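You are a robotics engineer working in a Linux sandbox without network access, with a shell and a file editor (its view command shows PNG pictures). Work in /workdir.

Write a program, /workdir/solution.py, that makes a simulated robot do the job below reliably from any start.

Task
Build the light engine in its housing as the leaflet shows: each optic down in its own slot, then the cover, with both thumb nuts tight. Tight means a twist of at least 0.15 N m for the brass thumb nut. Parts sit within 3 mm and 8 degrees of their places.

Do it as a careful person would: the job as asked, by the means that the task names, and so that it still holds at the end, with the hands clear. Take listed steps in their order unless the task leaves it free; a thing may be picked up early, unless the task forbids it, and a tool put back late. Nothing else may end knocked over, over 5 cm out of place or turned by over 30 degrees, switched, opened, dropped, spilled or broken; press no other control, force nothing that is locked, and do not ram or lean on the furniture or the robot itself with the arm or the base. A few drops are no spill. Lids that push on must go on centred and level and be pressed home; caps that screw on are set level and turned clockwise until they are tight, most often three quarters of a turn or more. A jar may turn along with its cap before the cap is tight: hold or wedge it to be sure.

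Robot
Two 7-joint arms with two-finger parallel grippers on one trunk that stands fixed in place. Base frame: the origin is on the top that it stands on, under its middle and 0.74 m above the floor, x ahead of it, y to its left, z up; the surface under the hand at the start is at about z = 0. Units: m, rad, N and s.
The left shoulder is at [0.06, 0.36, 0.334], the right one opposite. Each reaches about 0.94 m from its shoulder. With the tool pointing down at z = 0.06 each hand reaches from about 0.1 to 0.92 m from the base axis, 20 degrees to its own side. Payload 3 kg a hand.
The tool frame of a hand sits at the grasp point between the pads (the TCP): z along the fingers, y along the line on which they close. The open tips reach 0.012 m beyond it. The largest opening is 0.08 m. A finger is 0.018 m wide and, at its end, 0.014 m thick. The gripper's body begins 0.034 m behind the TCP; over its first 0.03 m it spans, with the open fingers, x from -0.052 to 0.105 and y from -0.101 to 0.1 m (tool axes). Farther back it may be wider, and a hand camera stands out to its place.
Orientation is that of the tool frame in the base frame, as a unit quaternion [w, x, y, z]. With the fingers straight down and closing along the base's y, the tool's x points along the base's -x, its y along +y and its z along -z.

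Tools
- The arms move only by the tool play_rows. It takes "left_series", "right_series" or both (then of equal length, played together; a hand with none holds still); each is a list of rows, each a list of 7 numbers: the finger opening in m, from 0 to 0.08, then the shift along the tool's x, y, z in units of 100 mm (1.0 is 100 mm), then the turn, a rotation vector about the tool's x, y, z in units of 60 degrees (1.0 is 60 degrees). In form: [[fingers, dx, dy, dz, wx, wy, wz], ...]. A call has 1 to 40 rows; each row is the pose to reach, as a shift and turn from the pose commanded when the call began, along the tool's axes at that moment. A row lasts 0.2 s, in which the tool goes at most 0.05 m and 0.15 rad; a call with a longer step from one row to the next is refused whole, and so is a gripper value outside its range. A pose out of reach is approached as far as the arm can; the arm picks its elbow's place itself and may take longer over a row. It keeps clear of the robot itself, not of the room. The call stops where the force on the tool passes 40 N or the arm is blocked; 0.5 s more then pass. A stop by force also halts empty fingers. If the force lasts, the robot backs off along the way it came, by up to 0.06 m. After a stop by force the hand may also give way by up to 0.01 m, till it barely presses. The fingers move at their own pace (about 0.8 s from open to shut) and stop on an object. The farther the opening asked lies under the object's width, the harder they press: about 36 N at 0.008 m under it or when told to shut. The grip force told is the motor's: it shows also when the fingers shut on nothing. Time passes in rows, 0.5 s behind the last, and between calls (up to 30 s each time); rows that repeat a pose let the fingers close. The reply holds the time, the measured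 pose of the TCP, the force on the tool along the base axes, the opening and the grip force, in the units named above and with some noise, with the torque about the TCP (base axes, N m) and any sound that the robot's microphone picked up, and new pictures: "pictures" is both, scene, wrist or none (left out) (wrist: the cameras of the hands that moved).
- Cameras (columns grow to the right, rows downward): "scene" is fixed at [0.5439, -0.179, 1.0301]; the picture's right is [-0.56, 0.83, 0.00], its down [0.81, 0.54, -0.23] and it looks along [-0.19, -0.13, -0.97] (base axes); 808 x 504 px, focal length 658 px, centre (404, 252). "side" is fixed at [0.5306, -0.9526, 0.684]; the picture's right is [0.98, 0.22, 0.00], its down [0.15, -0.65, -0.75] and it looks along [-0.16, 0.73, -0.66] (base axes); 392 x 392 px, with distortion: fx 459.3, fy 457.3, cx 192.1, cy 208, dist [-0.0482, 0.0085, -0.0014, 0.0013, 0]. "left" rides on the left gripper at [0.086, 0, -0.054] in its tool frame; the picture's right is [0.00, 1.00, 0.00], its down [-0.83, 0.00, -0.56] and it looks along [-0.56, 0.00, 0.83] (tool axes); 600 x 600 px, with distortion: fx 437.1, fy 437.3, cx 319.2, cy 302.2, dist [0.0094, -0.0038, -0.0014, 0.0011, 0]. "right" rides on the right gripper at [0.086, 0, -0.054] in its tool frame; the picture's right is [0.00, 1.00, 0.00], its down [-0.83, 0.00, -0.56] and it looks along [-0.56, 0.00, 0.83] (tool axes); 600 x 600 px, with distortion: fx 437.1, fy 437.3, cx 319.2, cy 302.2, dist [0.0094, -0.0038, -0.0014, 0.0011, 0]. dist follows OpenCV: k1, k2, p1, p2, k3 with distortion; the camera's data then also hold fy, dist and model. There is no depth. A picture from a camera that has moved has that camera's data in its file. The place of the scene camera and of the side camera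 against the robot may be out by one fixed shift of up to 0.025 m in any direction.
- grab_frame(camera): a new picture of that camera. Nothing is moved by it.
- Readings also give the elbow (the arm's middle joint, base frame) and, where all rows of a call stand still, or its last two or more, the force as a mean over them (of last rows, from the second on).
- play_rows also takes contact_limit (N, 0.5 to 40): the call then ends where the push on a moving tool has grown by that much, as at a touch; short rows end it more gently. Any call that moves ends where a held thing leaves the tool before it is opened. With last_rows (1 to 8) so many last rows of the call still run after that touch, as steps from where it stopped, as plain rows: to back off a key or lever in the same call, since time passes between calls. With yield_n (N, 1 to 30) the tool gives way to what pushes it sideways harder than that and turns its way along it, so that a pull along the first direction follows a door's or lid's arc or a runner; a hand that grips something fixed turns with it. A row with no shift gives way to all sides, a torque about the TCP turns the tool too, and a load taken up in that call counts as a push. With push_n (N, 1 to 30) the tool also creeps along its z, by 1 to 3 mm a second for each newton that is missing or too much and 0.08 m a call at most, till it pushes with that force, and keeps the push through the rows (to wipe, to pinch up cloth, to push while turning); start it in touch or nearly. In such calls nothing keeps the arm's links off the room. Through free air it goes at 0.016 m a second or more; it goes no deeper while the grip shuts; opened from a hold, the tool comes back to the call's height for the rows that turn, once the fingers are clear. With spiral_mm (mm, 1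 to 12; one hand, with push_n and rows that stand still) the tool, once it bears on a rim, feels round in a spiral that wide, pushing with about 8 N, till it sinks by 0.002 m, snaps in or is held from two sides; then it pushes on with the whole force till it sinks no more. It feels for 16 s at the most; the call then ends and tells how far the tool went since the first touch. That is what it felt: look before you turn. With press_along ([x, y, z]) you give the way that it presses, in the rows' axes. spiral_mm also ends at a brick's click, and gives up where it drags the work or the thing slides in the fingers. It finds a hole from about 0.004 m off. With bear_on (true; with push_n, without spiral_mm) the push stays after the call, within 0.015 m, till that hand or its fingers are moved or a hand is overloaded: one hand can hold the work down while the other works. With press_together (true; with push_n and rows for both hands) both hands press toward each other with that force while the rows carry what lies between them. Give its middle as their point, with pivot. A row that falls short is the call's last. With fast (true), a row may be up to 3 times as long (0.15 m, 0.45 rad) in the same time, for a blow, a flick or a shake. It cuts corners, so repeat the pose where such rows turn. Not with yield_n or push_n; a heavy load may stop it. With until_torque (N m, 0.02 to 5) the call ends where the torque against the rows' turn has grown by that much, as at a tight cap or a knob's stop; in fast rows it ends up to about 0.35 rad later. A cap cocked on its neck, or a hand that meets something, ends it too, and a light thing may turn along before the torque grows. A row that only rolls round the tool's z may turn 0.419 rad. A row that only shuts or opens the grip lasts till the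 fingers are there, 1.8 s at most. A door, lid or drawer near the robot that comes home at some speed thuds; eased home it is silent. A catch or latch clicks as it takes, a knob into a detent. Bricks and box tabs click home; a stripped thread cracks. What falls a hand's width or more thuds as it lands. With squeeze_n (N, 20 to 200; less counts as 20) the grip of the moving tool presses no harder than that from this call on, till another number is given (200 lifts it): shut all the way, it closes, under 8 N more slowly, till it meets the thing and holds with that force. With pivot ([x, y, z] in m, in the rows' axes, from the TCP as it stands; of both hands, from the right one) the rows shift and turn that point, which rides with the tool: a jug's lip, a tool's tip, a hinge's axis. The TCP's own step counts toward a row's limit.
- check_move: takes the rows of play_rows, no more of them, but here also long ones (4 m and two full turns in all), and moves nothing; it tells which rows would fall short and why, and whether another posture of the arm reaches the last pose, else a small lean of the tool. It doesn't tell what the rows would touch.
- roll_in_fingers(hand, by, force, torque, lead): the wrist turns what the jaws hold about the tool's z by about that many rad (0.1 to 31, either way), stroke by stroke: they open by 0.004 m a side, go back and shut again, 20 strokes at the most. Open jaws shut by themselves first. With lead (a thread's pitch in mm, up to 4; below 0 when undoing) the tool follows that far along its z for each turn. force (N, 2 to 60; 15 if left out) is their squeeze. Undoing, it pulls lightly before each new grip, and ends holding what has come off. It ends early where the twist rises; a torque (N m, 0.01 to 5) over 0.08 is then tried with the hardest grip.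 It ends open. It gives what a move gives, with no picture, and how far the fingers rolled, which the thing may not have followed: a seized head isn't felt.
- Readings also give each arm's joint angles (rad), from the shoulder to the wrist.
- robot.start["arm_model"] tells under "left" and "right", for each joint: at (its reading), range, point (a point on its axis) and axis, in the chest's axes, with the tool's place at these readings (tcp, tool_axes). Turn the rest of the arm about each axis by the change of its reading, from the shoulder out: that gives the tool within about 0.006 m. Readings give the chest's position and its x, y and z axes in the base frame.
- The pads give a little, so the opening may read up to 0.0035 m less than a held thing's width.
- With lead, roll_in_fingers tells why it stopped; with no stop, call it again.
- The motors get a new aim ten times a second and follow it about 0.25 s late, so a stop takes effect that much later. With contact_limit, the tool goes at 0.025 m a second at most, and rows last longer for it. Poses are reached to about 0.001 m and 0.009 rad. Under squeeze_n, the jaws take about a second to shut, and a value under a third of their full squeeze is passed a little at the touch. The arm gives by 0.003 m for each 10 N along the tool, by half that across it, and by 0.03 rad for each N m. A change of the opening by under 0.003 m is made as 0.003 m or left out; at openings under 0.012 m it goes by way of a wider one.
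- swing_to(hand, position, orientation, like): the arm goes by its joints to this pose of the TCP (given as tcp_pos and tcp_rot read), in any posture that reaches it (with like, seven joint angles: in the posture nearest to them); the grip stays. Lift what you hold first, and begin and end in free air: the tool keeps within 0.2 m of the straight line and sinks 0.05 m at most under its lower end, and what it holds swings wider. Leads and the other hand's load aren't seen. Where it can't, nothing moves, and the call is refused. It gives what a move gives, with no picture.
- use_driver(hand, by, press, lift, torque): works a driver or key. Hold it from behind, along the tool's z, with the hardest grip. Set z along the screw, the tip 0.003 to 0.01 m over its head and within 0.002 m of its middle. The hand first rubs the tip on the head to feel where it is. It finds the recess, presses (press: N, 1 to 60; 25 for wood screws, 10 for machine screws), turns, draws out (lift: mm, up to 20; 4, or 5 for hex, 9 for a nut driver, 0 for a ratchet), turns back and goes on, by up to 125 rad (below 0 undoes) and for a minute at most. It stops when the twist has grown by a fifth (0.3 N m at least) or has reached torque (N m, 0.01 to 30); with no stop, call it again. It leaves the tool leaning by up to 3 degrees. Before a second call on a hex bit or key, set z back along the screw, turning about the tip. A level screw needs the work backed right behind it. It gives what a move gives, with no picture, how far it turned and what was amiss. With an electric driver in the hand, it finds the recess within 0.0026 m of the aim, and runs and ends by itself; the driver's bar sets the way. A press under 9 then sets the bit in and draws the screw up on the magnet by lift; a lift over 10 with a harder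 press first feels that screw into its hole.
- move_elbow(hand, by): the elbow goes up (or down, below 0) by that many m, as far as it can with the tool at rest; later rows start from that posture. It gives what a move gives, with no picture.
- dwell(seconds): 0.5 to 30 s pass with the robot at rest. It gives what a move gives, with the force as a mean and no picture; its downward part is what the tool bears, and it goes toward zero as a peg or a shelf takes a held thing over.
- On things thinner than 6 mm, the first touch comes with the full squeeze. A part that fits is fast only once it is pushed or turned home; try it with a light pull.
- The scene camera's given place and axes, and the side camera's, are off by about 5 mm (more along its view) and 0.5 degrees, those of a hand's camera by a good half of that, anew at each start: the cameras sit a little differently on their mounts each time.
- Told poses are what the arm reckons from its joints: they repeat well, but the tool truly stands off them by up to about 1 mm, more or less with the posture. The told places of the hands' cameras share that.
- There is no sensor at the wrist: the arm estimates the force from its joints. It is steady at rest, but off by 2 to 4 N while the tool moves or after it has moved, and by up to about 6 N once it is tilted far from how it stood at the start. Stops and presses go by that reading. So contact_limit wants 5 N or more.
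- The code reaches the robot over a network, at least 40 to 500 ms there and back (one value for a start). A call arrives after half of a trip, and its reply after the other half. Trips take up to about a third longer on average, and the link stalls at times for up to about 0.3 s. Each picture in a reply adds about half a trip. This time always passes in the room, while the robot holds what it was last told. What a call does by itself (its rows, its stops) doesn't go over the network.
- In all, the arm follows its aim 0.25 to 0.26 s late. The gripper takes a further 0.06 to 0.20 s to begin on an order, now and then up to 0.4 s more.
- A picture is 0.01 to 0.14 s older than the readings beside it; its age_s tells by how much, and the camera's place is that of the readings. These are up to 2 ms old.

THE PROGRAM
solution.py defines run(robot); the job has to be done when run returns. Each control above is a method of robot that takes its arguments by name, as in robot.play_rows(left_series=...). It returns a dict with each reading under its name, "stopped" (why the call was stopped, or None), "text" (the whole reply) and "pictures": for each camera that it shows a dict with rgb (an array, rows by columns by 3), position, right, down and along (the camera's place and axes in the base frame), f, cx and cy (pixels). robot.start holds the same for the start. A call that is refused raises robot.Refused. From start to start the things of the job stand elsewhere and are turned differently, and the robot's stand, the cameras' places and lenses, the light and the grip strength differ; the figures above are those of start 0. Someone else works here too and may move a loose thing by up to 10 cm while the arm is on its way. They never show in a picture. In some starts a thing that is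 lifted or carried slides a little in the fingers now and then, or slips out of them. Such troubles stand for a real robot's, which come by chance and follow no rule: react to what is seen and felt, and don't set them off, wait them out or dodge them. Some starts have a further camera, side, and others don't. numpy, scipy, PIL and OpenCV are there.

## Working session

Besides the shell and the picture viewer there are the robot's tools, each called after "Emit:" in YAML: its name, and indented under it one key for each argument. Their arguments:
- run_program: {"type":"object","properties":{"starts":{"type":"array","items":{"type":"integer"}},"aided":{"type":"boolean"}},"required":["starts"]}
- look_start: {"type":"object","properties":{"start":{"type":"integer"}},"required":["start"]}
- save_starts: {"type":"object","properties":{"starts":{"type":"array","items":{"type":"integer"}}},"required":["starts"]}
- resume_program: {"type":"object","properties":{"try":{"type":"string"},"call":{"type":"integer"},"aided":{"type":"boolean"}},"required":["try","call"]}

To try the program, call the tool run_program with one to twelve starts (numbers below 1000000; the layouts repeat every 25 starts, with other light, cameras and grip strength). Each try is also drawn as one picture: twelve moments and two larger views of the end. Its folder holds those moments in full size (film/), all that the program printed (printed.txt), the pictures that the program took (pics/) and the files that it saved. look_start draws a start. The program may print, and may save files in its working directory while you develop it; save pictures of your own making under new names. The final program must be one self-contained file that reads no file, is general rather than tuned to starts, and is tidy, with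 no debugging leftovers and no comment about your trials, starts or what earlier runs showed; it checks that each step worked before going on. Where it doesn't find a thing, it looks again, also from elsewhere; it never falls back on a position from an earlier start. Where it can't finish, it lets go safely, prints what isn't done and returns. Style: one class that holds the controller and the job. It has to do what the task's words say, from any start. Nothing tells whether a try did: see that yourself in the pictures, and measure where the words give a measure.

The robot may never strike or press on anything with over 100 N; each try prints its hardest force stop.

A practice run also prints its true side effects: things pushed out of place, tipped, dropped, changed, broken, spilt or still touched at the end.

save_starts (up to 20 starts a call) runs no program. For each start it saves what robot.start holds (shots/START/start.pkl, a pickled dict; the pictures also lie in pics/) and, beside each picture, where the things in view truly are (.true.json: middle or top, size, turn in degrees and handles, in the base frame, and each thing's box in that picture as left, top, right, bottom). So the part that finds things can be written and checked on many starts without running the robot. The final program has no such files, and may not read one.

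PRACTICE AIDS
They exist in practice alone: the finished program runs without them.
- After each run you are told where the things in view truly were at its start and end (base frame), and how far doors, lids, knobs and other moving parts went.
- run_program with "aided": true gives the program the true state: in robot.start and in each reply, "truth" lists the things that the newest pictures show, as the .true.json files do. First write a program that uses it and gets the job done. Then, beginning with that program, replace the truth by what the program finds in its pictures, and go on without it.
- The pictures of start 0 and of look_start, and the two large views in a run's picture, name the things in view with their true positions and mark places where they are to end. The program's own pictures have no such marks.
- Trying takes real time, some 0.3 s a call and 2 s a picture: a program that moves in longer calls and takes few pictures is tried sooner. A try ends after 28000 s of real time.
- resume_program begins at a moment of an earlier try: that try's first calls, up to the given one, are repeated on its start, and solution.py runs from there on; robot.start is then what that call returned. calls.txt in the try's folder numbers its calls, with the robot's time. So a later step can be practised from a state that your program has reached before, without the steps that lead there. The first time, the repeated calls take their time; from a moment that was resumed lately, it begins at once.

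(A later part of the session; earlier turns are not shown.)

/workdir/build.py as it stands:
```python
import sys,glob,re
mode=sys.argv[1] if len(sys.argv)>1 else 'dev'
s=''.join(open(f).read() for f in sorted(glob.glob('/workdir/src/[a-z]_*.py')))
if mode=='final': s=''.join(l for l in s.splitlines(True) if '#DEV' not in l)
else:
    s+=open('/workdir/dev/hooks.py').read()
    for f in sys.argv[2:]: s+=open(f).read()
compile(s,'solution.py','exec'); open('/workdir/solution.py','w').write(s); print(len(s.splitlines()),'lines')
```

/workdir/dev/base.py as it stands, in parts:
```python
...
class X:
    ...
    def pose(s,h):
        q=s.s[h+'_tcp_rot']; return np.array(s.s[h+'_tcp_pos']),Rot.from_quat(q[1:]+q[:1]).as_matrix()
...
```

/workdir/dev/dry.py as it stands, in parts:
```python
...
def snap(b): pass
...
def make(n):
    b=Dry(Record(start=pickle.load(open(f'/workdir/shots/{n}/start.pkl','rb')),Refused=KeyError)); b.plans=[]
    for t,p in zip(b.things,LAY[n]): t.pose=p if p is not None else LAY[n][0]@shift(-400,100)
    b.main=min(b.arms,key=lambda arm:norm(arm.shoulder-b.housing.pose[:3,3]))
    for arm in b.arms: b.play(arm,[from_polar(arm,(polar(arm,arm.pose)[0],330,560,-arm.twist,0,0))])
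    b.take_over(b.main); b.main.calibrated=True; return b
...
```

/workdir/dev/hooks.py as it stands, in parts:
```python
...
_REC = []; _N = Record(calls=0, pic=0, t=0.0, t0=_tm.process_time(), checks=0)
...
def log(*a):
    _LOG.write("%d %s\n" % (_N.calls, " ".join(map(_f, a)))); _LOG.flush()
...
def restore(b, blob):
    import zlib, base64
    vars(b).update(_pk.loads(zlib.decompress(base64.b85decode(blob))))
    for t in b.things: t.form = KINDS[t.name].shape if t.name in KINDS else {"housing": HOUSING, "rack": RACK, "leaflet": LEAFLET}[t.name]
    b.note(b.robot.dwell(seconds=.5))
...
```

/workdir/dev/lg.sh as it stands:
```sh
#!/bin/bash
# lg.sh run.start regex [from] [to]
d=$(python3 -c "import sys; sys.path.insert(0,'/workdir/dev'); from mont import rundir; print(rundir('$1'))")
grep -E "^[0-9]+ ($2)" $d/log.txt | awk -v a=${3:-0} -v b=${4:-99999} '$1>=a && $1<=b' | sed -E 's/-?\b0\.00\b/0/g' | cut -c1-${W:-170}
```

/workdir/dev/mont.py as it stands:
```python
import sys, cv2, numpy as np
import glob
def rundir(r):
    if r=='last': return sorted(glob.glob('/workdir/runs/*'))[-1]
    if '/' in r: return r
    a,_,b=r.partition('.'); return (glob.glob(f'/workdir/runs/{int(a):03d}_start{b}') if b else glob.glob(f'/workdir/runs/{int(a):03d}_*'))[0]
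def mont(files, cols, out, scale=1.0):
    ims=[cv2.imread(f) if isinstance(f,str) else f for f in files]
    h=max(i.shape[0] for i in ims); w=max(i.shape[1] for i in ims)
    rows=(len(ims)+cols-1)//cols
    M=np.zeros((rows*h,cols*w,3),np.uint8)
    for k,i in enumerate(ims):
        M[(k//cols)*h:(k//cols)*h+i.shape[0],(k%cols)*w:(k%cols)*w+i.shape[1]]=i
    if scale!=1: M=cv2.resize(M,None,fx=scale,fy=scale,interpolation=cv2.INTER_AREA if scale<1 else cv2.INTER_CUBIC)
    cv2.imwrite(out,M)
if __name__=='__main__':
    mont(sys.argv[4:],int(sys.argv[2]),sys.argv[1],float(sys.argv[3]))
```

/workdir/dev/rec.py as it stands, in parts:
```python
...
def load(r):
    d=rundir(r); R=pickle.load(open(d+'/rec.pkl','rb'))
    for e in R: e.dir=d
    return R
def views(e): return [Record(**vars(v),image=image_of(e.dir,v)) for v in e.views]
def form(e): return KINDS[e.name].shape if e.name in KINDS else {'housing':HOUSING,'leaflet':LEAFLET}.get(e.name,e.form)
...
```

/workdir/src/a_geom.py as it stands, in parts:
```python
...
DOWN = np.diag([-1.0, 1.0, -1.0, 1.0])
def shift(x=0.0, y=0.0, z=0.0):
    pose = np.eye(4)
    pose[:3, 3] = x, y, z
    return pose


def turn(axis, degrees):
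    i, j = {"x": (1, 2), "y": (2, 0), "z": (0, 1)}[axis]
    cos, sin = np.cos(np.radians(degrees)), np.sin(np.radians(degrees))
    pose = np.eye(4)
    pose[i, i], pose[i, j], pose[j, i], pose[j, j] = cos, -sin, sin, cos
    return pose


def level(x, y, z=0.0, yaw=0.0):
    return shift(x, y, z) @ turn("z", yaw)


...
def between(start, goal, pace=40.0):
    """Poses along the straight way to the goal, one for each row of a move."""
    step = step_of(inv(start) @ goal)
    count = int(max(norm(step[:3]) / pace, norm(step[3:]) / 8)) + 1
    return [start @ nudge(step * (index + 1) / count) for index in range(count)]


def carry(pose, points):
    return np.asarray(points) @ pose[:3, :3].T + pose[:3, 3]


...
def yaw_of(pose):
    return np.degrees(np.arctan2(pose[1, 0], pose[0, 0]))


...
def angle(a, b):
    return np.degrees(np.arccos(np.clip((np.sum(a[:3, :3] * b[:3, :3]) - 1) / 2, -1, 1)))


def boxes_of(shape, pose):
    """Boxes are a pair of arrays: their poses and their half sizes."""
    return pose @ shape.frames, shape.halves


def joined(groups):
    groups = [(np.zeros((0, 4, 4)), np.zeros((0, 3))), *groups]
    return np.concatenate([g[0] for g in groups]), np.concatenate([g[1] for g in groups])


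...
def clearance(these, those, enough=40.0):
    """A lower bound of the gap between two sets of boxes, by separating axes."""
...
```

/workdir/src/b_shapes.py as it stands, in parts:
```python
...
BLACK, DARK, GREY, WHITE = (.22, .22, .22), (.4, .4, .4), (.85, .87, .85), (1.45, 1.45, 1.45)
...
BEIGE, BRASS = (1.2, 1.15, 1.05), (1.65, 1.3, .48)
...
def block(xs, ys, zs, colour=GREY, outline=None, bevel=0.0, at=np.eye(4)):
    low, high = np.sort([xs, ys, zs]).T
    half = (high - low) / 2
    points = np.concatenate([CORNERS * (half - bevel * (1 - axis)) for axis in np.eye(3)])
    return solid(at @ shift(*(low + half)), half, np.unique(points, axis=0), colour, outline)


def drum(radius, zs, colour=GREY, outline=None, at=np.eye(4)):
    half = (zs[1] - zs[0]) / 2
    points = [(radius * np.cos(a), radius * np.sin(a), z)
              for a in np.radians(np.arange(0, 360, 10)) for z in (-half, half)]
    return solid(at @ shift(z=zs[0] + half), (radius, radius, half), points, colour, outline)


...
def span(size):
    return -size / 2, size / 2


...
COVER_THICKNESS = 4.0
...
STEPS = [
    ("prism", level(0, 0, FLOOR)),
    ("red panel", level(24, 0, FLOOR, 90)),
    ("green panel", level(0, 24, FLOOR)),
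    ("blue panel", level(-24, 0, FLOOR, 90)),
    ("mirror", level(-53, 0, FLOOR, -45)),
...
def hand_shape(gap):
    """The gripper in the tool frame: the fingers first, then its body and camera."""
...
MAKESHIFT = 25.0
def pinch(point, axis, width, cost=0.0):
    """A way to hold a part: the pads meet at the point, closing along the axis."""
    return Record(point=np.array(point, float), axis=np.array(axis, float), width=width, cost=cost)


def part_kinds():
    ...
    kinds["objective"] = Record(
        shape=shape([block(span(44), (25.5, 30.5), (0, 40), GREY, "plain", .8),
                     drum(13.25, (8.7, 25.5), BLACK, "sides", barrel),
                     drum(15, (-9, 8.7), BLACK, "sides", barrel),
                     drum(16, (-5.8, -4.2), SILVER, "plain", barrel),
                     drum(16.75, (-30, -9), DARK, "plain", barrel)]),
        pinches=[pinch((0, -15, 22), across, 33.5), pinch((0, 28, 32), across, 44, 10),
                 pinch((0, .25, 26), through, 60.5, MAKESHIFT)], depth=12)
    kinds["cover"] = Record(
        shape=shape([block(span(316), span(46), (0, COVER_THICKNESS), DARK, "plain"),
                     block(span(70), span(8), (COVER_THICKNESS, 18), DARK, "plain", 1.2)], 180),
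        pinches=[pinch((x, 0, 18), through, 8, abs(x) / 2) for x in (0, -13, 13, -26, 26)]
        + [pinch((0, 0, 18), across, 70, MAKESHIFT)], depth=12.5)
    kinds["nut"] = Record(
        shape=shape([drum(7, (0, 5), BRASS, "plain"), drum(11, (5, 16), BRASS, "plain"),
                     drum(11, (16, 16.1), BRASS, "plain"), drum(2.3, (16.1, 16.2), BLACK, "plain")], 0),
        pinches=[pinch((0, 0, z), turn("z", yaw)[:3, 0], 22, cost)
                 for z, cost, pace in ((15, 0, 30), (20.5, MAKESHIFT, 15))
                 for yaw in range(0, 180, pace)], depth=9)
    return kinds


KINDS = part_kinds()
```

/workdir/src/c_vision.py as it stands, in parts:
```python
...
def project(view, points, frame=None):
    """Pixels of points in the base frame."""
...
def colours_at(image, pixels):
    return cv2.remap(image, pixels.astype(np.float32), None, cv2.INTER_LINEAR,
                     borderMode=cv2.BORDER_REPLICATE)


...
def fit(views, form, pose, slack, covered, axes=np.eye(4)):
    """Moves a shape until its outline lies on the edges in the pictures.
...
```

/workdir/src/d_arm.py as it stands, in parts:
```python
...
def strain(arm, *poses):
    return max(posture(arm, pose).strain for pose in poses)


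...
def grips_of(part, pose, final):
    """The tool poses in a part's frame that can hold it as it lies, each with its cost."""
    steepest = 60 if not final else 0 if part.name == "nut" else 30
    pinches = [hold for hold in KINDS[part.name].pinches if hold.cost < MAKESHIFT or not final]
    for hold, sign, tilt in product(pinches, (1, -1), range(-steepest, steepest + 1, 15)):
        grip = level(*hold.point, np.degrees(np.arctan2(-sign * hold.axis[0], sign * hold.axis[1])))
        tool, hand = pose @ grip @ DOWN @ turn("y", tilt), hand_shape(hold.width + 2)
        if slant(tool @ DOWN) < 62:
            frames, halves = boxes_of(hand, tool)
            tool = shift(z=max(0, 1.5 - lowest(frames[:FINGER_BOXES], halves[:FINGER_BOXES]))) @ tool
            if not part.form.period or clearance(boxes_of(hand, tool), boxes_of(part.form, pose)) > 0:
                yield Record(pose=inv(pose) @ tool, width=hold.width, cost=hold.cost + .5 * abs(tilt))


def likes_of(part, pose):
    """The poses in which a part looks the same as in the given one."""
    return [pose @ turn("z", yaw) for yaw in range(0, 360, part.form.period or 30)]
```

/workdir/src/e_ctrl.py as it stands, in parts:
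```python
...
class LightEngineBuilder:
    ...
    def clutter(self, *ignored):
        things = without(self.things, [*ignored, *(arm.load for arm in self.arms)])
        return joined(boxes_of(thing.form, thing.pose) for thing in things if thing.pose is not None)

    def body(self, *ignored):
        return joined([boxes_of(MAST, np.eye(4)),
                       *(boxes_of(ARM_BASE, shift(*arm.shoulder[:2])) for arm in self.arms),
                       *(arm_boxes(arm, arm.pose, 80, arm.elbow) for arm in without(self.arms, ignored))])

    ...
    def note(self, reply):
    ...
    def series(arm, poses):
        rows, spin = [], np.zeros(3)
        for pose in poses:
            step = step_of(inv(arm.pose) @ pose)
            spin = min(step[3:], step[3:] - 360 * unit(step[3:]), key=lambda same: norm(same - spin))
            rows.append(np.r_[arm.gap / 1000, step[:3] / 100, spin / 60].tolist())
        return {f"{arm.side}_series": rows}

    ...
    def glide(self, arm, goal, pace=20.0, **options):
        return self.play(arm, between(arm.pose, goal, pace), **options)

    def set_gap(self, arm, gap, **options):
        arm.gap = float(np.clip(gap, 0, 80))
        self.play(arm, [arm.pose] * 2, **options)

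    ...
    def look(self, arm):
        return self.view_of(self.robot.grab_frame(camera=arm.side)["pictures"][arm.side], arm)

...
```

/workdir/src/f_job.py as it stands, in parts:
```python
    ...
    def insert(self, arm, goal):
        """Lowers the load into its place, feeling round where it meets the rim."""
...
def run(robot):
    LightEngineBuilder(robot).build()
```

View /workdir/view/m1.png

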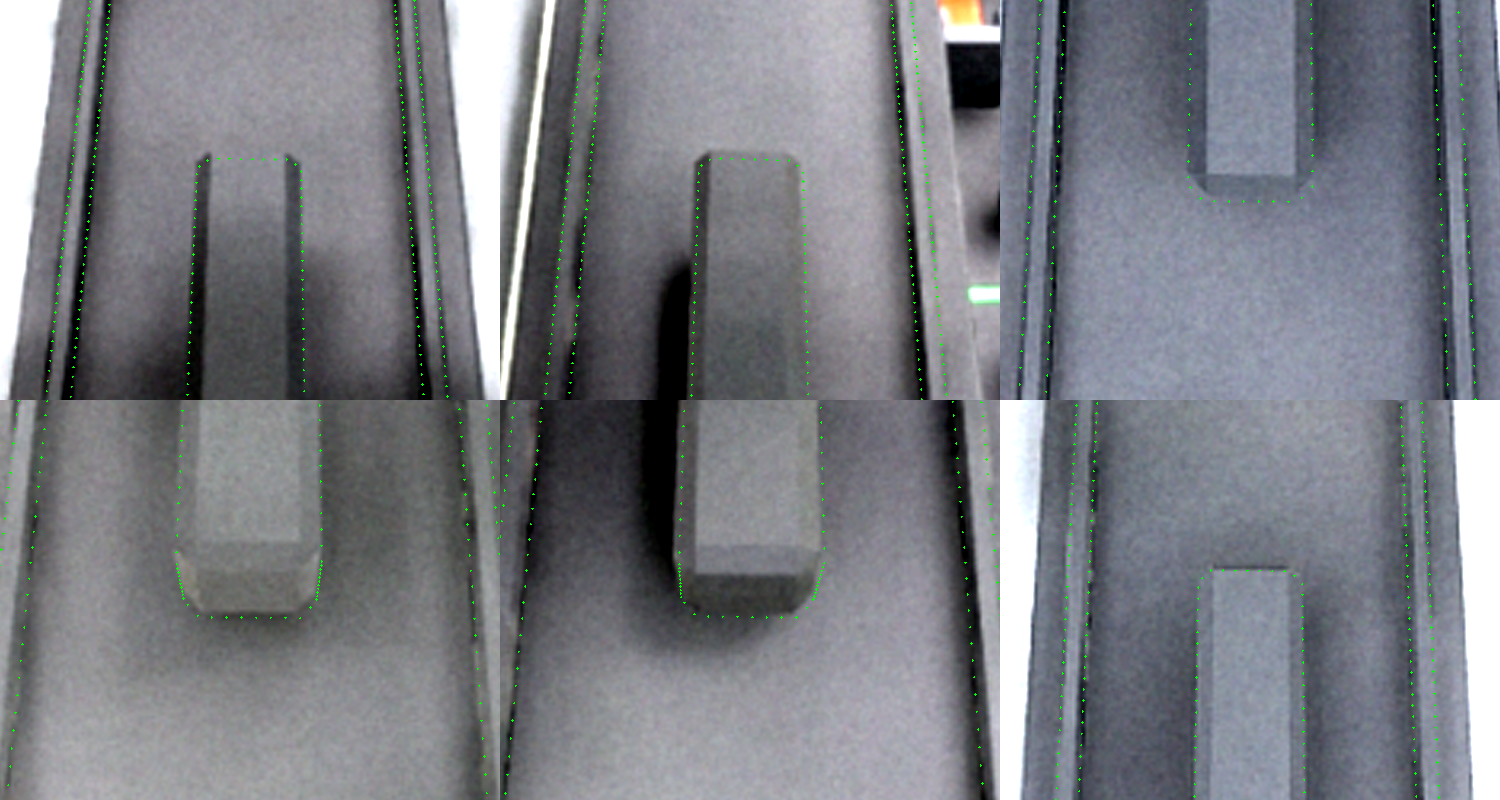

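```bash
cd /workdir && python3 - <<'EOF'
import re
p='src/b_shapes.py'; s=open(p).read()
old=s[s.index('    kinds["cover"] = Record('):s.index('    kinds["nut"] = Record(')]
new='''    ribs = [block(span(260), (side * 17, side * 19), (COVER_THICKNESS, 6.5), DARK) for side in (-1, 1)]
    kinds["cover"] = Record(
        shape=shape([block(span(316), span(46), (0, COVER_THICKNESS), DARK, "plain"),
                     block(span(70), span(10), (COVER_THICKNESS, 18), DARK, "plain", 1.5), *ribs], 180),
        pinches=[pinch((x, 0, 19.5), through, 10, abs(x) / 2) for x in (0, -13, 13, -26, 26)]
        + [pinch((0, 0, 18), across, 70, MAKESHIFT)], depth=12.5)
'''
s=s.replace(old,new); open(p,'w').write(s)
p='src/d_arm.py'; s=open(p).read()
old=s[s.index('            if not part.form.period or clearance('):s.index('def likes_of')]
new='''            for raised in (shift(z=rise) @ tool for rise in range(5)):
                if not part.form.period or clearance(boxes_of(hand, raised), boxes_of(part.form, pose)) > .9:
                    yield Record(pose=inv(pose) @ raised, width=hold.width, cost=hold.cost + .5 * abs(tilt))
                    break


'''
s=s.replace(old,new); open(p,'w').write(s)
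EOF
cat > dev/blob.py <<'EOF'
# blob.py run.start call  -> dev/_blob.py
import sys,pickle,zlib,base64; sys.path.insert(0,'/workdir/dev')
from mont import rundir
S=pickle.load(open(rundir(sys.argv[1])+'/snap.pkl','rb')); c=int(sys.argv[2])
if c not in S: print(sorted(S)); sys.exit(1)
open('/workdir/dev/_blob.py','w').write('BLOB=%r\n'%base64.b85encode(zlib.compress(S[c])))
EOF
python3 dev/blob.py 015.7 124
cat > dev/x4.py <<'EOF'
def DEV_MAIN(b):
    restore(b,BLOB); arm=b.arms[0]; P=arm.pose.copy()
    for k in range(4):
        r=b.note(b.robot.roll_in_fingers(hand="left",by=31 if k else 3,lead=.8,torque=.25,force=15))
        print(r["text"][:900] if k<1 else r["text"][:330]); log("after",inv(P)@arm.pose,arm.opening,arm.joints,_N.t); b.look(arm)
EOF
python3 build.py dev dev/_blob.py dev/x4.py; tail -5 runs/015_start7/calls.txt | cut -c1-150
```

```text
1388 lines
120 180.9 s play_rows
121 181.0 s check_move
122 183.3 s play_rows
123 183.4 s grab_frame
124 187.8 s play_rows
```

Emit:
resume_program:
  try: "015_start7"
  call: 124

```text
start 7: the program ran to its end; ended at 359 s after 9 calls; force stops 0; side effects: none; picture: runs/016_start7/film.png
truly, at the start (base frame, m): ultraviolet filter middle [0.567, -0.426, 0.027], turned -66.0 degrees; lens array middle [0.48, -0.466, 0.027], turned -66.0 degrees; lens array middle [0.536, -0.513, 0.027], turned -66.0 degrees; polarising converter middle [0.623, -0.473, 0.027], turned -66.0 degrees; condenser middle [0.449, -0.553, 0.027], turned -66.0 degrees; yellow colour splitter middle [0.507, -0.526, 0.027], turned -66.0 degrees; pink colour splitter middle [0.509, -0.453, 0.027], turned -66.0 degrees; fold mirror middle [0.421, -0.493, 0.027], turned -66.0 degrees; fold mirror middle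 [0.594, -0.486, 0.027], turned -66.0 degrees; fold mirror middle [0.596, -0.413, 0.027], turned -66.0 degrees; relay lens middle [0.538, -0.44, 0.027], turned -66.0 degrees; blue picture panel middle [0.565, -0.5, 0.034], turned -66.0 degrees; green picture panel middle [0.45, -0.479, 0.034], turned -66.0 degrees; red picture panel middle [0.478, -0.539, 0.034], turned -66.0 degrees; cross prism middle [0.317, -0.425, 0.017], turned 119.0 degrees; flanged objective middle [0.275, -0.362, 0.02], turned 3.0 degrees
truly, at the end (base frame, m): ultraviolet filter middle [0.567, -0.426, 0.027], turned -66.0 degrees; lens array middle [0.48, -0.466, 0.027], turned -66.0 degrees; lens array middle [0.536, -0.513, 0.027], turned -66.0 degrees; polarising converter middle [0.623, -0.473, 0.027], turned -66.0 degrees; condenser middle [0.449, -0.553, 0.027], turned -66.0 degrees; yellow colour splitter middle [0.507, -0.526, 0.027], turned -66.0 degrees; pink colour splitter middle [0.509, -0.453, 0.027], turned -66.0 degrees; fold mirror middle [0.421, -0.493, 0.027], turned -66.0 degrees; fold mirror middle [0.594, -0.486, 0.027], turned -66.0 degrees; fold mirror middle [0.596, -0.413, 0.027], turned -66.0 degrees; relay lens middle [0.538, -0.44, 0.027], turned -66.0 degrees; blue picture panel middle [0.565, -0.5, 0.034], turned -66.0 degrees; green picture panel middle [0.45, -0.479, 0.034], turned -66.0 degrees; red picture panel middle [0.478, -0.539, 0.034], turned -66.0 degrees; cross prism middle [0.317, -0.425, 0.017], turned 119.0 degrees; flanged objective middle [0.331, -0.323, 0.032], turned -45.0 degrees
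time: 197.1
left_tcp_pos: [0.2685, -0.0869, 0.0747]
left_tcp_rot: [0.0, 0.979, 0.203, -0.002]
left_wrist_force: [0.0, 0.5, 0.5]
left_mean force: [0.28, 0.54, 0.62]
left_ft_torque: [-0.21, 0.11, 0.07]
left_finger_gap: 0.0348
left_grasp_force: 0.0
left_joint angles: [0.307, 0.482, 0.747, 2.37, -0.689, 0.51, -1.115]
left_elbow: [0.2339, 0.2459, 0.5859]
right_tcp_pos: [0.2252, -0.6459, 0.5597]
right_tcp_rot: [-0.001, 0.499, 0.866, 0.0]
right_wrist_force: [-1.3, 1.3, -2.2]
right_mean force: [-1.27, 1.17, -2.19]
right_ft_torque: [-0.16, -0.24, -0.05]
right_finger_gap: 0.0799
right_grasp_force: 0.0
right_joint angles: [-1.326, -0.67, 0.173, 2.093, 0.106, 1.712, -0.131]
right_elbow: [0.0421, -0.228, 0.6321]
chest position: [-0.0, -0.0001, 0.334]
chest axes: [[1.0, 0.0, 0.0], [0.0, 1.0, 0.0], [0.0, 0.0, 1.0]]
fingers rolled: 3.002
strokes: 2
time: 257.2
left_tcp_pos: [0.2668, -0.0878, 0.0727]
left_tcp_rot: [0.003, -0.525, 0.851, 0.006]
left_wrist_force: [-0.5, 1.6, 0.9]
left_mean force: [-0.69, 1.51, 0.89]
left_ft_torque: [-0.19, 0.1, 0.23]
left_finger_gap: 0.0329
left_grasp_force: 0.1
left_joint angles: [-0.003, 0.74, 1.059, 2.316, -1.066, 0.745, -3.327]
left_elbow
time: 332.1
left_tcp_pos: [0.2671, -0.0874, 0.0708]
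left_tcp_rot: [-0.003, 0.926, 0.378, -0.004]
left_wrist_force: [-0.3, 0.0, -0.4]
left_mean force: [-0.41, 0.03, -0.42]
left_ft_torque: [-0.05, 0.19, 0.02]
left_finger_gap: 0.0329
left_grasp_force: 0.0
left_joint angles: [0.431, 0.449, 0.632, 2.377, -0.583, 0.469, -0.82]
left_el
time: 358.7
left_tcp_pos: [0.2679, -0.0876, 0.0721]
left_tcp_rot: [0.0, 1.0, -0.012, -0.003]
left_wrist_force: [0.0, -0.4, 0.8]
left_mean force: [-0.02, -0.43, 0.83]
left_ft_torque: [0.1, 0.21, 0.11]
left_finger_gap: 0.034
left_grasp_force: 0.1
left_joint angles: [0.284, 0.504, 0.766, 2.363, -0.726, 0.52, -1.522]
left_elbow: [0.
```

```bash
cd /workdir && W=400 dev/lg.sh 016.7 ""; ls runs/016_start7/pics runs/016_start7/film; python3 - <<'EOF'
import sys,glob,cv2; sys.path.insert(0,'dev')
from mont import mont
fs=sorted(glob.glob('runs/016_start7/pics/*left.png'),key=lambda f:int(f.split('/')[-1].split('_')[0]))[-4:]
mont([cv2.resize(cv2.imread(f)[0:260,170:470][::-1,::-1],None,fx=1.3,fy=1.3) for f in fs],4,'view/m1.png')
EOF
```

```text
2 roll {'hand': 'left', 'by': 3, 'lead': 0.8, 'torque': 0.25, 'force': 15} {'left_mean force': [0.28, 0.54, 0.62], 'right_mean force': [-1.27, 1.17, -2.19], 'fingers rolled': 3.002, 'strokes': 2}
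2 after [-2.36 0.30 0.48 | 0.03 0.25 171.63] 34.80 [0.307, 0.482, 0.747, 2.37, -0.689, 0.51, -1.115] 197.10
4 roll {'hand': 'left', 'by': 31, 'lead': 0.8, 'torque': 0.25, 'force': 15} {'left_mean force': [-0.69, 1.51, 0.89], 'right_mean force': [-0.96, 1.15, -2.22], 'fingers rolled': 18.151, 'strokes': 7}
4 after [-0.50 -0.13 2.50 | -0.09 -1.01 -48.28] 32.90 [-0.003, 0.74, 1.059, 2.316, -1.066, 0.745, -3.327] 257.20
6 STOP the twist at the wrist rose to the torque asked for
6 roll {'hand': 'left', 'by': 31, 'lead': 0.8, 'torque': 0.25, 'force': 15} {'left_mean force': [-0.41, 0.03, -0.42], 'right_mean force': [-1.19, 0.67, -2.59], 'fingers rolled': 16.912, 'strokes': 8}
6 after [-0.91 0.18 4.39 | 0.31 0.14 150.65] 32.90 [0.431, 0.449, 0.632, 2.377, -0.583, 0.469, -0.82] 332.10
8 STOP the twist at the wrist rose to the torque asked for
8 roll {'hand': 'left', 'by': 31, 'lead': 0.8, 'torque': 0.25, 'force': 15} {'left_mean force': [-0.02, -0.43, 0.83], 'right_mean force': [-1.18, 0.65, -2.58], 'fingers rolled': 3.595, 'strokes': 4}
8 after [-1.62 -0.22 3.09 | 0.18 0.09 -163.56] 34.00 [0.284, 0.504, 0.766, 2.363, -0.726, 0.52, -1.522] 358.70
9 END sim 358.70 cpu 0.24
runs/016_start7/film:
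00_0s.png
01_19s.png
02_33s.png
03_55s.png
04_74s.png
05_86s.png
06_107s.png
07_120s.png
08_147s.png
09_179s.png
10_257s.png
11_359s.png

runs/016_start7/pics:
153_left.json
153_left.png
156_left.json
156_left.png
159_left.json
159_left.png
162_left.json
162_left.png
```

View /workdir/view/m1.png

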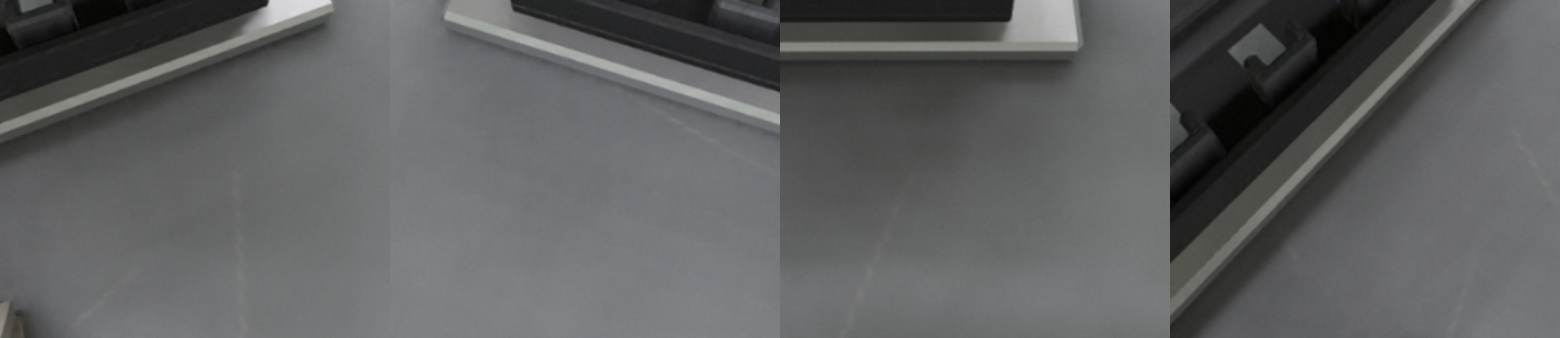

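```bash
cd /workdir && python3 - <<'EOF'
import sys,glob,cv2; sys.path.insert(0,'dev')
from mont import mont
fs=sorted(glob.glob('runs/016_start7/pics/*left.png'),key=lambda f:int(f.split('/')[-1].split('_')[0]))[-4:]
mont([cv2.resize(cv2.imread(f)[360:600,200:440][::-1,::-1],None,fx=1.6,fy=1.6) for f in fs],4,'view/m1.png')
EOF
```

```text
(no output)
```

View /workdir/view/m1.png

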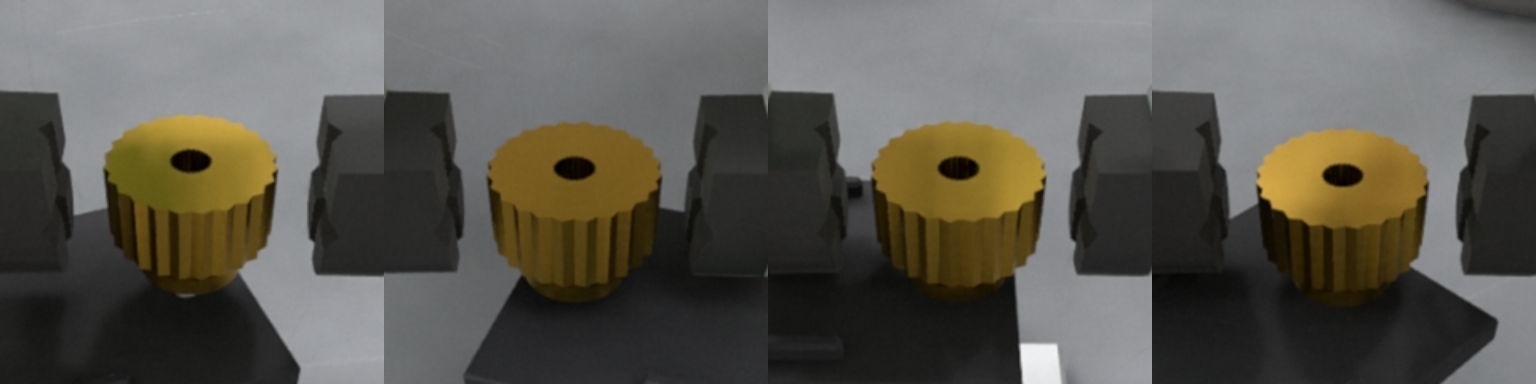

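```bash
cd /workdir && tail -10 runs/016_start7/calls.txt; cat > dev/x4.py <<'EOF'
def DEV_MAIN(b):
    restore(b,BLOB); arm=b.arms[0]; arm.load=None; P=arm.pose.copy()
    def tz():
        r=b.note(b.robot.dwell(seconds=1)); return np.array(r["left_ft_torque"])
    log("free",tz(),tz(),tz())
    for lim in (.2,.3,.4,.5,.7,1.0,1.5,2.5):
        b.set_gap(arm,0,squeeze_n=200); t0=tz(); Q=arm.pose.copy()
        r=b.note(b.robot.play_rows(**b.series(arm,[Q@turn("z",1.0*k) for k in range(1,31)]),until_torque=lim))
        t1=tz(); a=inv(Q)@arm.pose; op=arm.opening
        b.set_gap(arm,30); t2=tz()
        log("lim",lim,t0,r["left_ft_torque"],t1,t2,a,op,r["left_grasp_force"],r.get("sound"))
        b.glide(arm,P)
    b.look(arm)
EOF
python3 build.py dev dev/_blob.py dev/x4.py
```

```text
124 187.8 s play_rows
125 188.9 s dwell
126 197.1 s roll_in_fingers
127 197.3 s grab_frame
128 257.2 s roll_in_fingers
129 257.3 s grab_frame
130 332.1 s roll_in_fingers
131 332.3 s grab_frame
132 358.7 s roll_in_fingers
133 358.8 s grab_frame
1396 lines
```

Emit:
resume_program:
  try: "016_start7"
  call: 130

```text
start 7: the program ran to its end; ended at 470 s after 61 calls; force stops 0; side effects: none; picture: runs/017_start7/film.png
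truly, at the start (base frame, m): ultraviolet filter middle [0.567, -0.426, 0.027], turned -66.0 degrees; lens array middle [0.48, -0.466, 0.027], turned -66.0 degrees; lens array middle [0.536, -0.513, 0.027], turned -66.0 degrees; polarising converter middle [0.623, -0.473, 0.027], turned -66.0 degrees; condenser middle [0.449, -0.553, 0.027], turned -66.0 degrees; yellow colour splitter middle [0.507, -0.526, 0.027], turned -66.0 degrees; pink colour splitter middle [0.509, -0.453, 0.027], turned -66.0 degrees; fold mirror middle [0.421, -0.493, 0.027], turned -66.0 degrees; fold mirror middle [0.594, -0.486, 0.027], turned -66.0 degrees; fold mirror middle [0.596, -0.413, 0.027], turned -66.0 degrees; relay lens middle [0.538, -0.44, 0.027], turned -66.0 degrees; blue picture panel middle [0.565, -0.5, 0.034], turned -66.0 degrees; green picture panel middle [0.45, -0.479, 0.034], turned -66.0 degrees; red picture panel middle [0.478, -0.539, 0.034], turned -66.0 degrees; cross prism middle [0.317, -0.425, 0.017], turned 119.0 degrees; flanged objective middle [0.275, -0.362, 0.02], turned 3.0 degrees
truly, at the end (base frame, m): ultraviolet filter middle [0.567, -0.426, 0.027], turned -66.0 degrees; lens array middle [0.48, -0.466, 0.027], turned -66.0 degrees; lens array middle [0.536, -0.513, 0.027], turned -66.0 degrees; polarising converter middle [0.623, -0.473, 0.027], turned -66.0 degrees; condenser middle [0.449, -0.553, 0.027], turned -66.0 degrees; yellow colour splitter middle [0.507, -0.526, 0.027], turned -66.0 degrees; pink colour splitter middle [0.509, -0.453, 0.027], turned -66.0 degrees; fold mirror middle [0.421, -0.493, 0.027], turned -66.0 degrees; fold mirror middle [0.594, -0.486, 0.027], turned -66.0 degrees; fold mirror middle [0.596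, -0.413, 0.027], turned -66.0 degrees; relay lens middle [0.538, -0.44, 0.027], turned -66.0 degrees; blue picture panel middle [0.565, -0.5, 0.034], turned -66.0 degrees; green picture panel middle [0.45, -0.479, 0.034], turned -66.0 degrees; red picture panel middle [0.478, -0.539, 0.034], turned -66.0 degrees; cross prism middle [0.317, -0.425, 0.017], turned 119.0 degrees; flanged objective middle [0.331, -0.323, 0.032], turned -45.0 degrees
```

```bash
cd /workdir && W=300 dev/lg.sh 017.7 ""
```

```text
4 free [-0.06 0.18 0.02] [-0.08 0.18 0.02] [-0.07 0.18 0.02]
7 STOP stopped in row 3 (left hand): the torque grew by the amount asked; the commanded pose is now the measured one
10 lim 0.20 [-0.17 0.10 0.16] [-0.05, 0.12, 0.14] [-0.02 0.11 0.19] [-0.02 0.17 0.05] [0.21 0.07 0 | -0.04 0.11 1.60] 21.30 22.10 None
17 lim 0.30 [-0.06 0.32 0.29] [0.02, 0.28, 0.12] [-0.05 0.32 0] [0.03 0.28 0.08] [0 0.14 -0.20 | 0.12 -0.43 30.53] 22.10 21.60 None
24 lim 0.40 [0 0.14 0.14] [-0.17, 0.13, 0.18] [-0.16 0.14 0.14] [-0.16 0.10 0.12] [-0.14 -0.14 -0.20 | 0.16 -0.07 30.27] 22.10 22.00 None
31 lim 0.50 [-0.15 -0.10 0.13] [-0.04, 0.12, 0.19] [0.02 0.23 0.08] [-0.02 0.22 0.14] [-0.07 0.07 -0.20 | -0.08 0.06 29.61] 22.40 22.00 None
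38 lim 0.70 [0.08 0.17 -0.12] [0.09, 0.07, 0.18] [0.19 0.14 0.06] [0.17 0.13 0.10] [-0.14 0 -0.30 | 0.22 0.19 29.49] 22.40 22.00 None
45 lim 1.00 [-0.04 0.40 -0.01] [-0.01, 0.27, 0.22] [-0.15 0.18 0.09] [-0.06 0.23 0.14] [0.14 0 0 | 0.28 -0.27 29.65] 22.10 22.10 None
52 lim 1.50 [-0.03 0.11 0.05] [0.02, 0.08, 0.18] [-0.06 0.05 0.16] [-0.05 0.04 0.12] [0.42 -0.01 -0.10 | -0.09 0.37 29.57] 22.40 21.90 None
59 lim 2.50 [-0.20 0.19 -0.06] [0.02, 0.09, 0.17] [-0.01 0.10 0.06] [0.09 0.09 0.09] [-0.14 -0.14 -0.10 | -0.18 -0.07 29.46] 22.40 22.00 None
61 END sim 469.80 cpu 0.29
```

```bash
cd /workdir && cat > dev/x4.py <<'EOF'
def DEV_MAIN(b):
    restore(b,BLOB); arm=b.arms[0]; arm.load=None; P=arm.pose.copy()@turn("z",-45)
    def tz():
        r=b.note(b.robot.dwell(seconds=1)); return r["left_ft_torque"][2]
    for k in range(9):
        b.glide(arm,P); f=tz()
        b.set_gap(arm,0,squeeze_n=200); t0=tz(); Q=arm.pose.copy(); ts=[]
        for a in (45,52.5,90):
            r=b.note(b.robot.play_rows(**b.series(arm,between(arm.pose,Q@turn("z",a)))))
            ts+=[r["left_ft_torque"][2],tz()]
            if a<60: v=b.look(arm); fit([v],KINDS["nut"].shape,b.housing.pose@STEPS[-2][1],(1,1,1,0,0,0),joined([])); log("nut",inv(b.housing.pose@STEPS[-2][1])@_REC[-1].out,_REC[-1].support)
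        a=inv(Q)@arm.pose; op=arm.opening
        b.set_gap(arm,30); t2=tz()
        log("T",k,f,t0,np.array(ts),t2,yaw_of(a),op,r["left_grasp_force"],[l for l in r["text"].splitlines() if not l.startswith(("left","right","chest","time"))])
EOF
python3 build.py dev dev/_blob.py dev/x4.py
```

```text
1397 lines
```

Emit:
resume_program:
  try: "016_start7"
  call: 130

```text
start 7: the program ran to its end; ended at 526 s after 127 calls; force stops 2, the hardest at 51 N; side effects: none; picture: runs/018_start7/film.png
truly, at the start (base frame, m): ultraviolet filter middle [0.567, -0.426, 0.027], turned -66.0 degrees; lens array middle [0.48, -0.466, 0.027], turned -66.0 degrees; lens array middle [0.536, -0.513, 0.027], turned -66.0 degrees; polarising converter middle [0.623, -0.473, 0.027], turned -66.0 degrees; condenser middle [0.449, -0.553, 0.027], turned -66.0 degrees; yellow colour splitter middle [0.507, -0.526, 0.027], turned -66.0 degrees; pink colour splitter middle [0.509, -0.453, 0.027], turned -66.0 degrees; fold mirror middle [0.421, -0.493, 0.027], turned -66.0 degrees; fold mirror middle [0.594, -0.486, 0.027], turned -66.0 degrees; fold mirror middle [0.596, -0.413, 0.027], turned -66.0 degrees; relay lens middle [0.538, -0.44, 0.027], turned -66.0 degrees; blue picture panel middle [0.565, -0.5, 0.034], turned -66.0 degrees; green picture panel middle [0.45, -0.479, 0.034], turned -66.0 degrees; red picture panel middle [0.478, -0.539, 0.034], turned -66.0 degrees; cross prism middle [0.317, -0.425, 0.017], turned 119.0 degrees; flanged objective middle [0.275, -0.362, 0.02], turned 3.0 degrees
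truly, at the end (base frame, m): ultraviolet filter middle [0.567, -0.426, 0.027], turned -66.0 degrees; lens array middle [0.48, -0.466, 0.027], turned -66.0 degrees; lens array middle [0.536, -0.513, 0.027], turned -66.0 degrees; polarising converter middle [0.623, -0.473, 0.027], turned -66.0 degrees; condenser middle [0.449, -0.553, 0.027], turned -66.0 degrees; yellow colour splitter middle [0.507, -0.526, 0.027], turned -66.0 degrees; pink colour splitter middle [0.509, -0.453, 0.027], turned -66.0 degrees; fold mirror middle [0.421, -0.493, 0.027], turned -66.0 degrees; fold mirror middle [0.594, -0.486, 0.027], turned -66.0 degrees; fold mirror middle [0.596, -0.413, 0.027], turned -66.0 degrees; relay lens middle [0.538, -0.44, 0.027], turned -66.0 degrees; blue picture panel middle [0.565, -0.5, 0.034], turned -66.0 degrees; green picture panel middle [0.45, -0.479, 0.034], turned -66.0 degrees; red picture panel middle [0.478, -0.539, 0.034], turned -66.0 degrees; cross prism middle [0.317, -0.425, 0.017], turned 119.0 degrees; flanged objective middle [0.331, -0.323, 0.032], turned -45.0 degrees
```

```bash
cd /workdir && W=300 dev/lg.sh 018.7 ""
```

```text
8 nut [0.07 1.40 0.55 | 0 0 0] 0.81
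11 nut [0.28 1.21 0.60 | 0 0 0] 0.82
15 T 0 0.05 0.22 [0.39 0.21 0.24 0.18 0.18 0.15] 0.04 89.94 20.80 22.80 []
22 nut [0.07 1.26 0.40 | 0 0 0] 0.81
25 nut [0.27 1.04 0.68 | 0 0 0] 0.79
29 T 1 -0.03 0.01 [0.29 0.18 0.29 0.15 0.28 0.11] 0.10 90.30 21.10 22.10 []
36 nut [0.12 1.34 0.32 | 0 0 0] 0.82
39 nut [0.25 1.18 0.51 | 0 0 0] 0.79
43 T 2 0.18 0.27 [0.20 0.21 0.33 0.28 0.22 0.18] 0.07 90.38 20.80 22.00 []
50 nut [0.19 1.20 0.61 | 0 0 0] 0.83
53 nut [0.18 1.20 0.70 | 0 0 0] 0.81
57 T 3 0.13 0.05 [0.12 0.11 0.49 0.43 0.08 0.10] 0.08 90.51 20.80 22.40 []
64 nut [0.30 1.25 0.74 | 0 0 0] 0.82
67 nut [0.20 1.39 0.55 | 0 0 0] 0.83
71 T 4 0.07 0.11 [0.15 0.11 0.48 0.43 0.12 0.08] 0.12 90.63 20.80 21.90 []
78 nut [0.16 1.53 0.72 | 0 0 0] 0.83
79 STOP stopped in row 2 (left hand): the force on the tool passed its limit at 51 N (the readings are from after the stop); the commanded pose is now the measured one
81 nut [0.26 -0.01 0.01 | 0 0 0] 1.00
82 STOP stopped in row 6 (left hand): the force on the tool passed its limit at 49 N (the readings are from after the stop); the commanded pose is now the measured one
85 T 5 0.12 0.05 [0.49 0.38 0.06 0.06 0.09 0.09] 0.06 78.42 0 17.10 ['stops so far: 2, the hardest at 51 N', 'stopped in row 6 (left hand): the force on the tool passed its limit at 49 N (the readings are from after the stop); the commanded pose is now the measured one']
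92 nut [0.15 1.06 0.62 | 0 0 0] 0.81
95 nut [0.26 1.19 0.43 | 0 0 0] 0.79
99 T 6 -0.05 -0.06 [0.05 0.08 0.28 0.14 0.08 -0.06] 0.07 90.11 20.80 21.60 ['stops so far: 2, the hardest at 51 N']
106 nut [0.31 1.05 0.34 | 0 0 0] 0.81
109 nut [0.14 1.11 0.43 | 0 0 0] 0.78
113 T 7 0.04 -0.11 [0 -0.08 0.33 0.24 -0.06 -0.07] 0.05 90.61 21.10 22.20 ['stops so far: 2, the hardest at 51 N']
120 nut [0.17 1.22 0.35 | 0 0 0] 0.81
123 nut [0.34 1.09 0.43 | 0 0 0] 0.78
127 T 8 0.15 0.08 [0.11 0.11 0.35 0.28 -0.14 -0.12] -0.04 90.13 20.80 22.10 ['stops so far: 2, the hardest at 51 N']
127 END sim 525.90 cpu 1.26
```

```bash
cd /workdir && cat > dev/knurl.py <<'EOF'
import sys; sys.path.insert(0,'/workdir/dev')
from rec import *
def phase(v,pose):
    top=shape([drum(10.7,(16,16.01),BRASS,"plain"),drum(2.3,(16.1,16.2),BLACK,"plain")],0)
    a=np.radians(np.arange(0,360,1.)); P=shift(*pose[:3,3])
    out=[]
    c=np.mean([colours_at(v.image,project(v,carry(P,np.c_[r*np.cos(a),r*np.sin(a),0*a+16]))[None])[0] for r in np.arange(9.5,12,.2)],axis=0)
    y=c[:,0]-c[:,2]; eye=v.frame[:2,3]-P[:2,3]; w=np.clip(-(np.cos(a)*eye[0]+np.sin(a)*eye[1])/norm(eye),0,1)
    y=y-np.convolve(np.r_[y[-7:],y,y[:7]],np.ones(15)/15,'valid')
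    z=np.sum(w*y*np.exp(1j*24*a)); return np.degrees(np.angle(z))/24%15,abs(z)/w.sum()
for r in sys.argv[1:]:
  for e in load(r):
    if e.op=='fit' and e.name=='nut' and e.out[2,3]>30: print(e.call,'%.1f/%.1f z%.1f'%(*phase(views(e)[-1],e.out),e.out[2,3]),end=' | ')
  print()
EOF
python3 dev/knurl.py 018.7
```

```text
8 8.7/3.4 z55.5 | 11 8.7/3.8 z55.6 | 22 8.1/3.7 z55.4 | 25 7.8/4.2 z55.6 | 36 7.7/3.7 z55.3 | 39 7.3/4.0 z55.5 | 50 7.0/3.9 z55.6 | 53 6.8/4.2 z55.7 | 64 6.6/3.7 z55.7 | 67 6.3/4.0 z55.5 | 78 5.9/3.7 z55.7 | 81 5.3/3.7 z55.0 | 92 5.5/3.6 z55.6 | 95 5.5/3.9 z55.4 | 106 5.8/3.8 z55.3 | 109 5.4/3.8 z55.4 | 120 5.4/3.4 z55.3 | 123 5.5/3.5 z55.4 | 
```

```bash
cd /workdir && cat dev/dry2.sh; sed -n 1,60p dev/dry.py; cat dev/off.py
```

```text
#!/bin/bash
cd /workdir; export OMP_NUM_THREADS=1 OPENBLAS_NUM_THREADS=1
timeout 560 python3 dev/dry.py "list($1)[0::2]" $2 > /tmp/a.txt 2>&1 &  timeout 560 python3 dev/dry.py "list($1)[1::2]" $2 > /tmp/b.txt 2>&1; wait; sort -n /tmp/a.txt /tmp/b.txt
# kinematic dry run of the planner on the saved layouts
import sys,glob,pickle,time,os
os.environ['OMP_NUM_THREADS']='1'
L=[]
def log(*a): L.append(a)
def snap(b): pass
exec(''.join(l for f in sorted(glob.glob('/workdir/src/[a-z]_*.py')) for l in open(f)))
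np.set_printoptions(precision=1,suppress=True,linewidth=170)
def ps(T):
    e=Rotation.from_matrix(T[:3,:3]).as_euler('xyz',degrees=True); return '[%.0f %.0f %.0f | %.0f %.0f %.0f]'%(*T[:3,3],*e)
class Dry(LightEngineBuilder):
    rows=0
    def play(s,arm,poses,**k):
        arm.pose=poses[-1]; arm.elbow=posture(arm,arm.pose).elbow; arm.opening=arm.gap or s.w; s.rows+=len(poses)+4; return True
    def in_reach(s,*a): return True
    def look(s,arm): return None
    def locate(s,v,p): return True
    def take(s,plan,part): s.w=plan.grip.width; s.plans.append((part.name,plan,L[-1])); return super().take(plan,part)
    def sight_place(s,arm,g): return g
    def insert(s,arm,g): s.lower(arm,g,0)
    def tighten(s,*a): return True
    def check_seat(s,*a): return True
    def unwind(s,a): pass
    def calibrate(s,a): a.calibrated=True
LAY=pickle.load(open('/workdir/dev/layouts.pkl','rb'))
def make(n):
    b=Dry(Record(start=pickle.load(open(f'/workdir/shots/{n}/start.pkl','rb')),Refused=KeyError)); b.plans=[]
    for t,p in zip(b.things,LAY[n]): t.pose=p if p is not None else LAY[n][0]@shift(-400,100)
    b.main=min(b.arms,key=lambda arm:norm(arm.shoulder-b.housing.pose[:3,3]))
    for arm in b.arms: b.play(arm,[from_polar(arm,(polar(arm,arm.pose)[0],330,560,-arm.twist,0,0))])
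    b.take_over(b.main); b.main.calibrated=True; return b
if __name__=='__main__':
    sel=[STEPS[int(i)] for i in sys.argv[2].split(',')] if len(sys.argv)>2 else STEPS
    for n in eval(sys.argv[1]):
        b=make(n); t=time.time(); out=[]
        for step in STEPS:
            name,place=step; part=next(p for p in b.parts if p.name==name and p.place is None); k=len(b.plans)
            if any(step is x for x in sel):
                try:
                    for _ in range(4):
                        if part.place is None: b.move(part,place)
                    if part.place is None: raise RuntimeError('loop')
                except RuntimeError as e: out.append('FAIL:'+name)
            if part.place is None: part.place=place; part.holder=None; part.pose=b.housing.pose@place; b.active.load=None
            for nm,pl,lg in b.plans[k:]:
                if not pl.final or lg[3]>45 or pl.arm is not b.main: out.append('%s%s%s:%.0f'%(nm[:5],'' if pl.final else '>','' if pl.arm is b.main else '*',lg[3]))
        print(n,'%.0fs'%(time.time()-t),*out,flush=True)
import json,glob,time,sys,pickle
for f in ('a_geom','b_shapes','c_vision','d_arm'): exec(compile(open(f'/workdir/src/{f}.py').read(),f,'exec'))
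sys.path.insert(0,'/workdir/dev')
from mont import mont
np.set_printoptions(precision=2,suppress=True,linewidth=170)
MOUNT=shift(86,0,-54); MOUNT[:3,:3]=np.array([[0,1,0],[-.827,0,-.5622],[-.5622,0,.827]]).T
NONE=joined([])
def mk(png,delta=np.eye(4),gap=80,table=None):
    p=json.load(open(png[:-4]+'.json')); im=cv2.imread(png)[...,::-1].astype(np.float32)
    T=shift(*np.array(p['position'])*1e3); T[:3,:3]=Rotation.from_matrix(np.array([p['right'],p['down'],p['along']]).T).as_matrix()
    v=Record(image=im,told=T,frame=T@delta,fx=p['f'],fy=p.get('fy',p['f']),cx=p['cx'],cy=p['cy'],dist=p.get('dist',[0]*5),robot=NONE)
    v.table=np.median(im.reshape(-1,3),0) if table is None else np.array(table,np.float32)
    if 'left' in png or 'right' in png:
        v.tool=T@inv(MOUNT); b=boxes_of(hand_shape(gap),v.tool); v.robot=(b[0][:6],b[1][:6])
    return v
def ps(T):
    e=Rotation.from_matrix(T[:3,:3]).as_euler('xyz',degrees=True); return '[%.2f %.2f %.2f | %.2f %.2f %.2f]'%(*T[:3,3],*e)
def draw(v,items,z=1,cov=NONE):
    im=cv2.resize(v.image[...,::-1].clip(0,255).astype(np.uint8),None,fx=z,fy=z,interpolation=cv2.INTER_CUBIC)
    for form,T in items:
        for p in outline_samples(v,form,T,joined([cov,v.robot])).pixels: cv2.circle(im,tuple(np.round(((p+.5)*z-.5)*4).astype(int).tolist()),3,(0,255,0),-1,8,2)
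    return im
```

```bash
cd /workdir && cat > dev/t10.py <<'EOF'
import sys; sys.path.insert(0,'/workdir/dev')
from dry import *
for n in range(25):
    b=make(n)
    for name,place in STEPS[:-2]:
        part=next(p for p in b.parts if p.name==name and p.place is None); part.place=place; part.holder=None; part.pose=b.housing.pose@place
    o=[]
    for _,place in STEPS[-2:]:
        for arm in b.arms:
            T=[b.housing.pose@place@level(0,0,15,y)@DOWN for y in range(0,360,15)]
            if min(strain(arm,t) for t in T)>=1: o.append('-'); continue
            hb=lambda t:(boxes_of(hand_shape(32),t)[0][8:],boxes_of(hand_shape(32),t)[1][8:])
            o.append('%.0f/%.0f'%(min(clearance(hb(t),b.clutter(*b.parts[-2:])) for t in T),min(clearance(hb(t),b.body(*b.arms)) for t in T)))
    print(n,*o,end=' | ')
EOF
python3 dev/t10.py
```

```text
0 35/40 35/40 - 35/40 | 1 35/40 35/40 35/40 35/40 | 2 35/40 35/40 35/40 35/40 | 3 35/40 35/40 35/40 35/40 | 4 35/40 35/40 35/40 35/40 | 5 35/16 35/16 35/40 35/40 | 6 35/40 35/40 35/40 35/40 | 7 28/40 28/40 15/40 15/40 | 8 35/40 35/40 35/40 35/40 | 9 35/40 35/40 35/40 35/40 | 10 35/40 35/40 35/40 35/40 | 11 35/19 35/19 35/40 35/40 | 12 35/40 35/40 35/40 35/40 | 13 35/40 35/40 35/40 35/40 | 14 35/40 35/40 35/40 35/40 | 15 35/40 35/40 35/40 35/40 | 16 35/40 35/40 35/40 35/40 | 17 35/40 35/40 35/40 35/40 | 18 35/40 35/40 35/40 35/40 | 19 35/40 35/40 35/40 35/40 | 20 35/40 35/40 35/40 35/40 | 21 35/40 35/40 35/40 35/40 | 22 35/40 35/40 35/40 35/40 | 23 35/40 35/40 35/40 35/40 | 24 35/40 35/40 35/40 35/40 | 
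```

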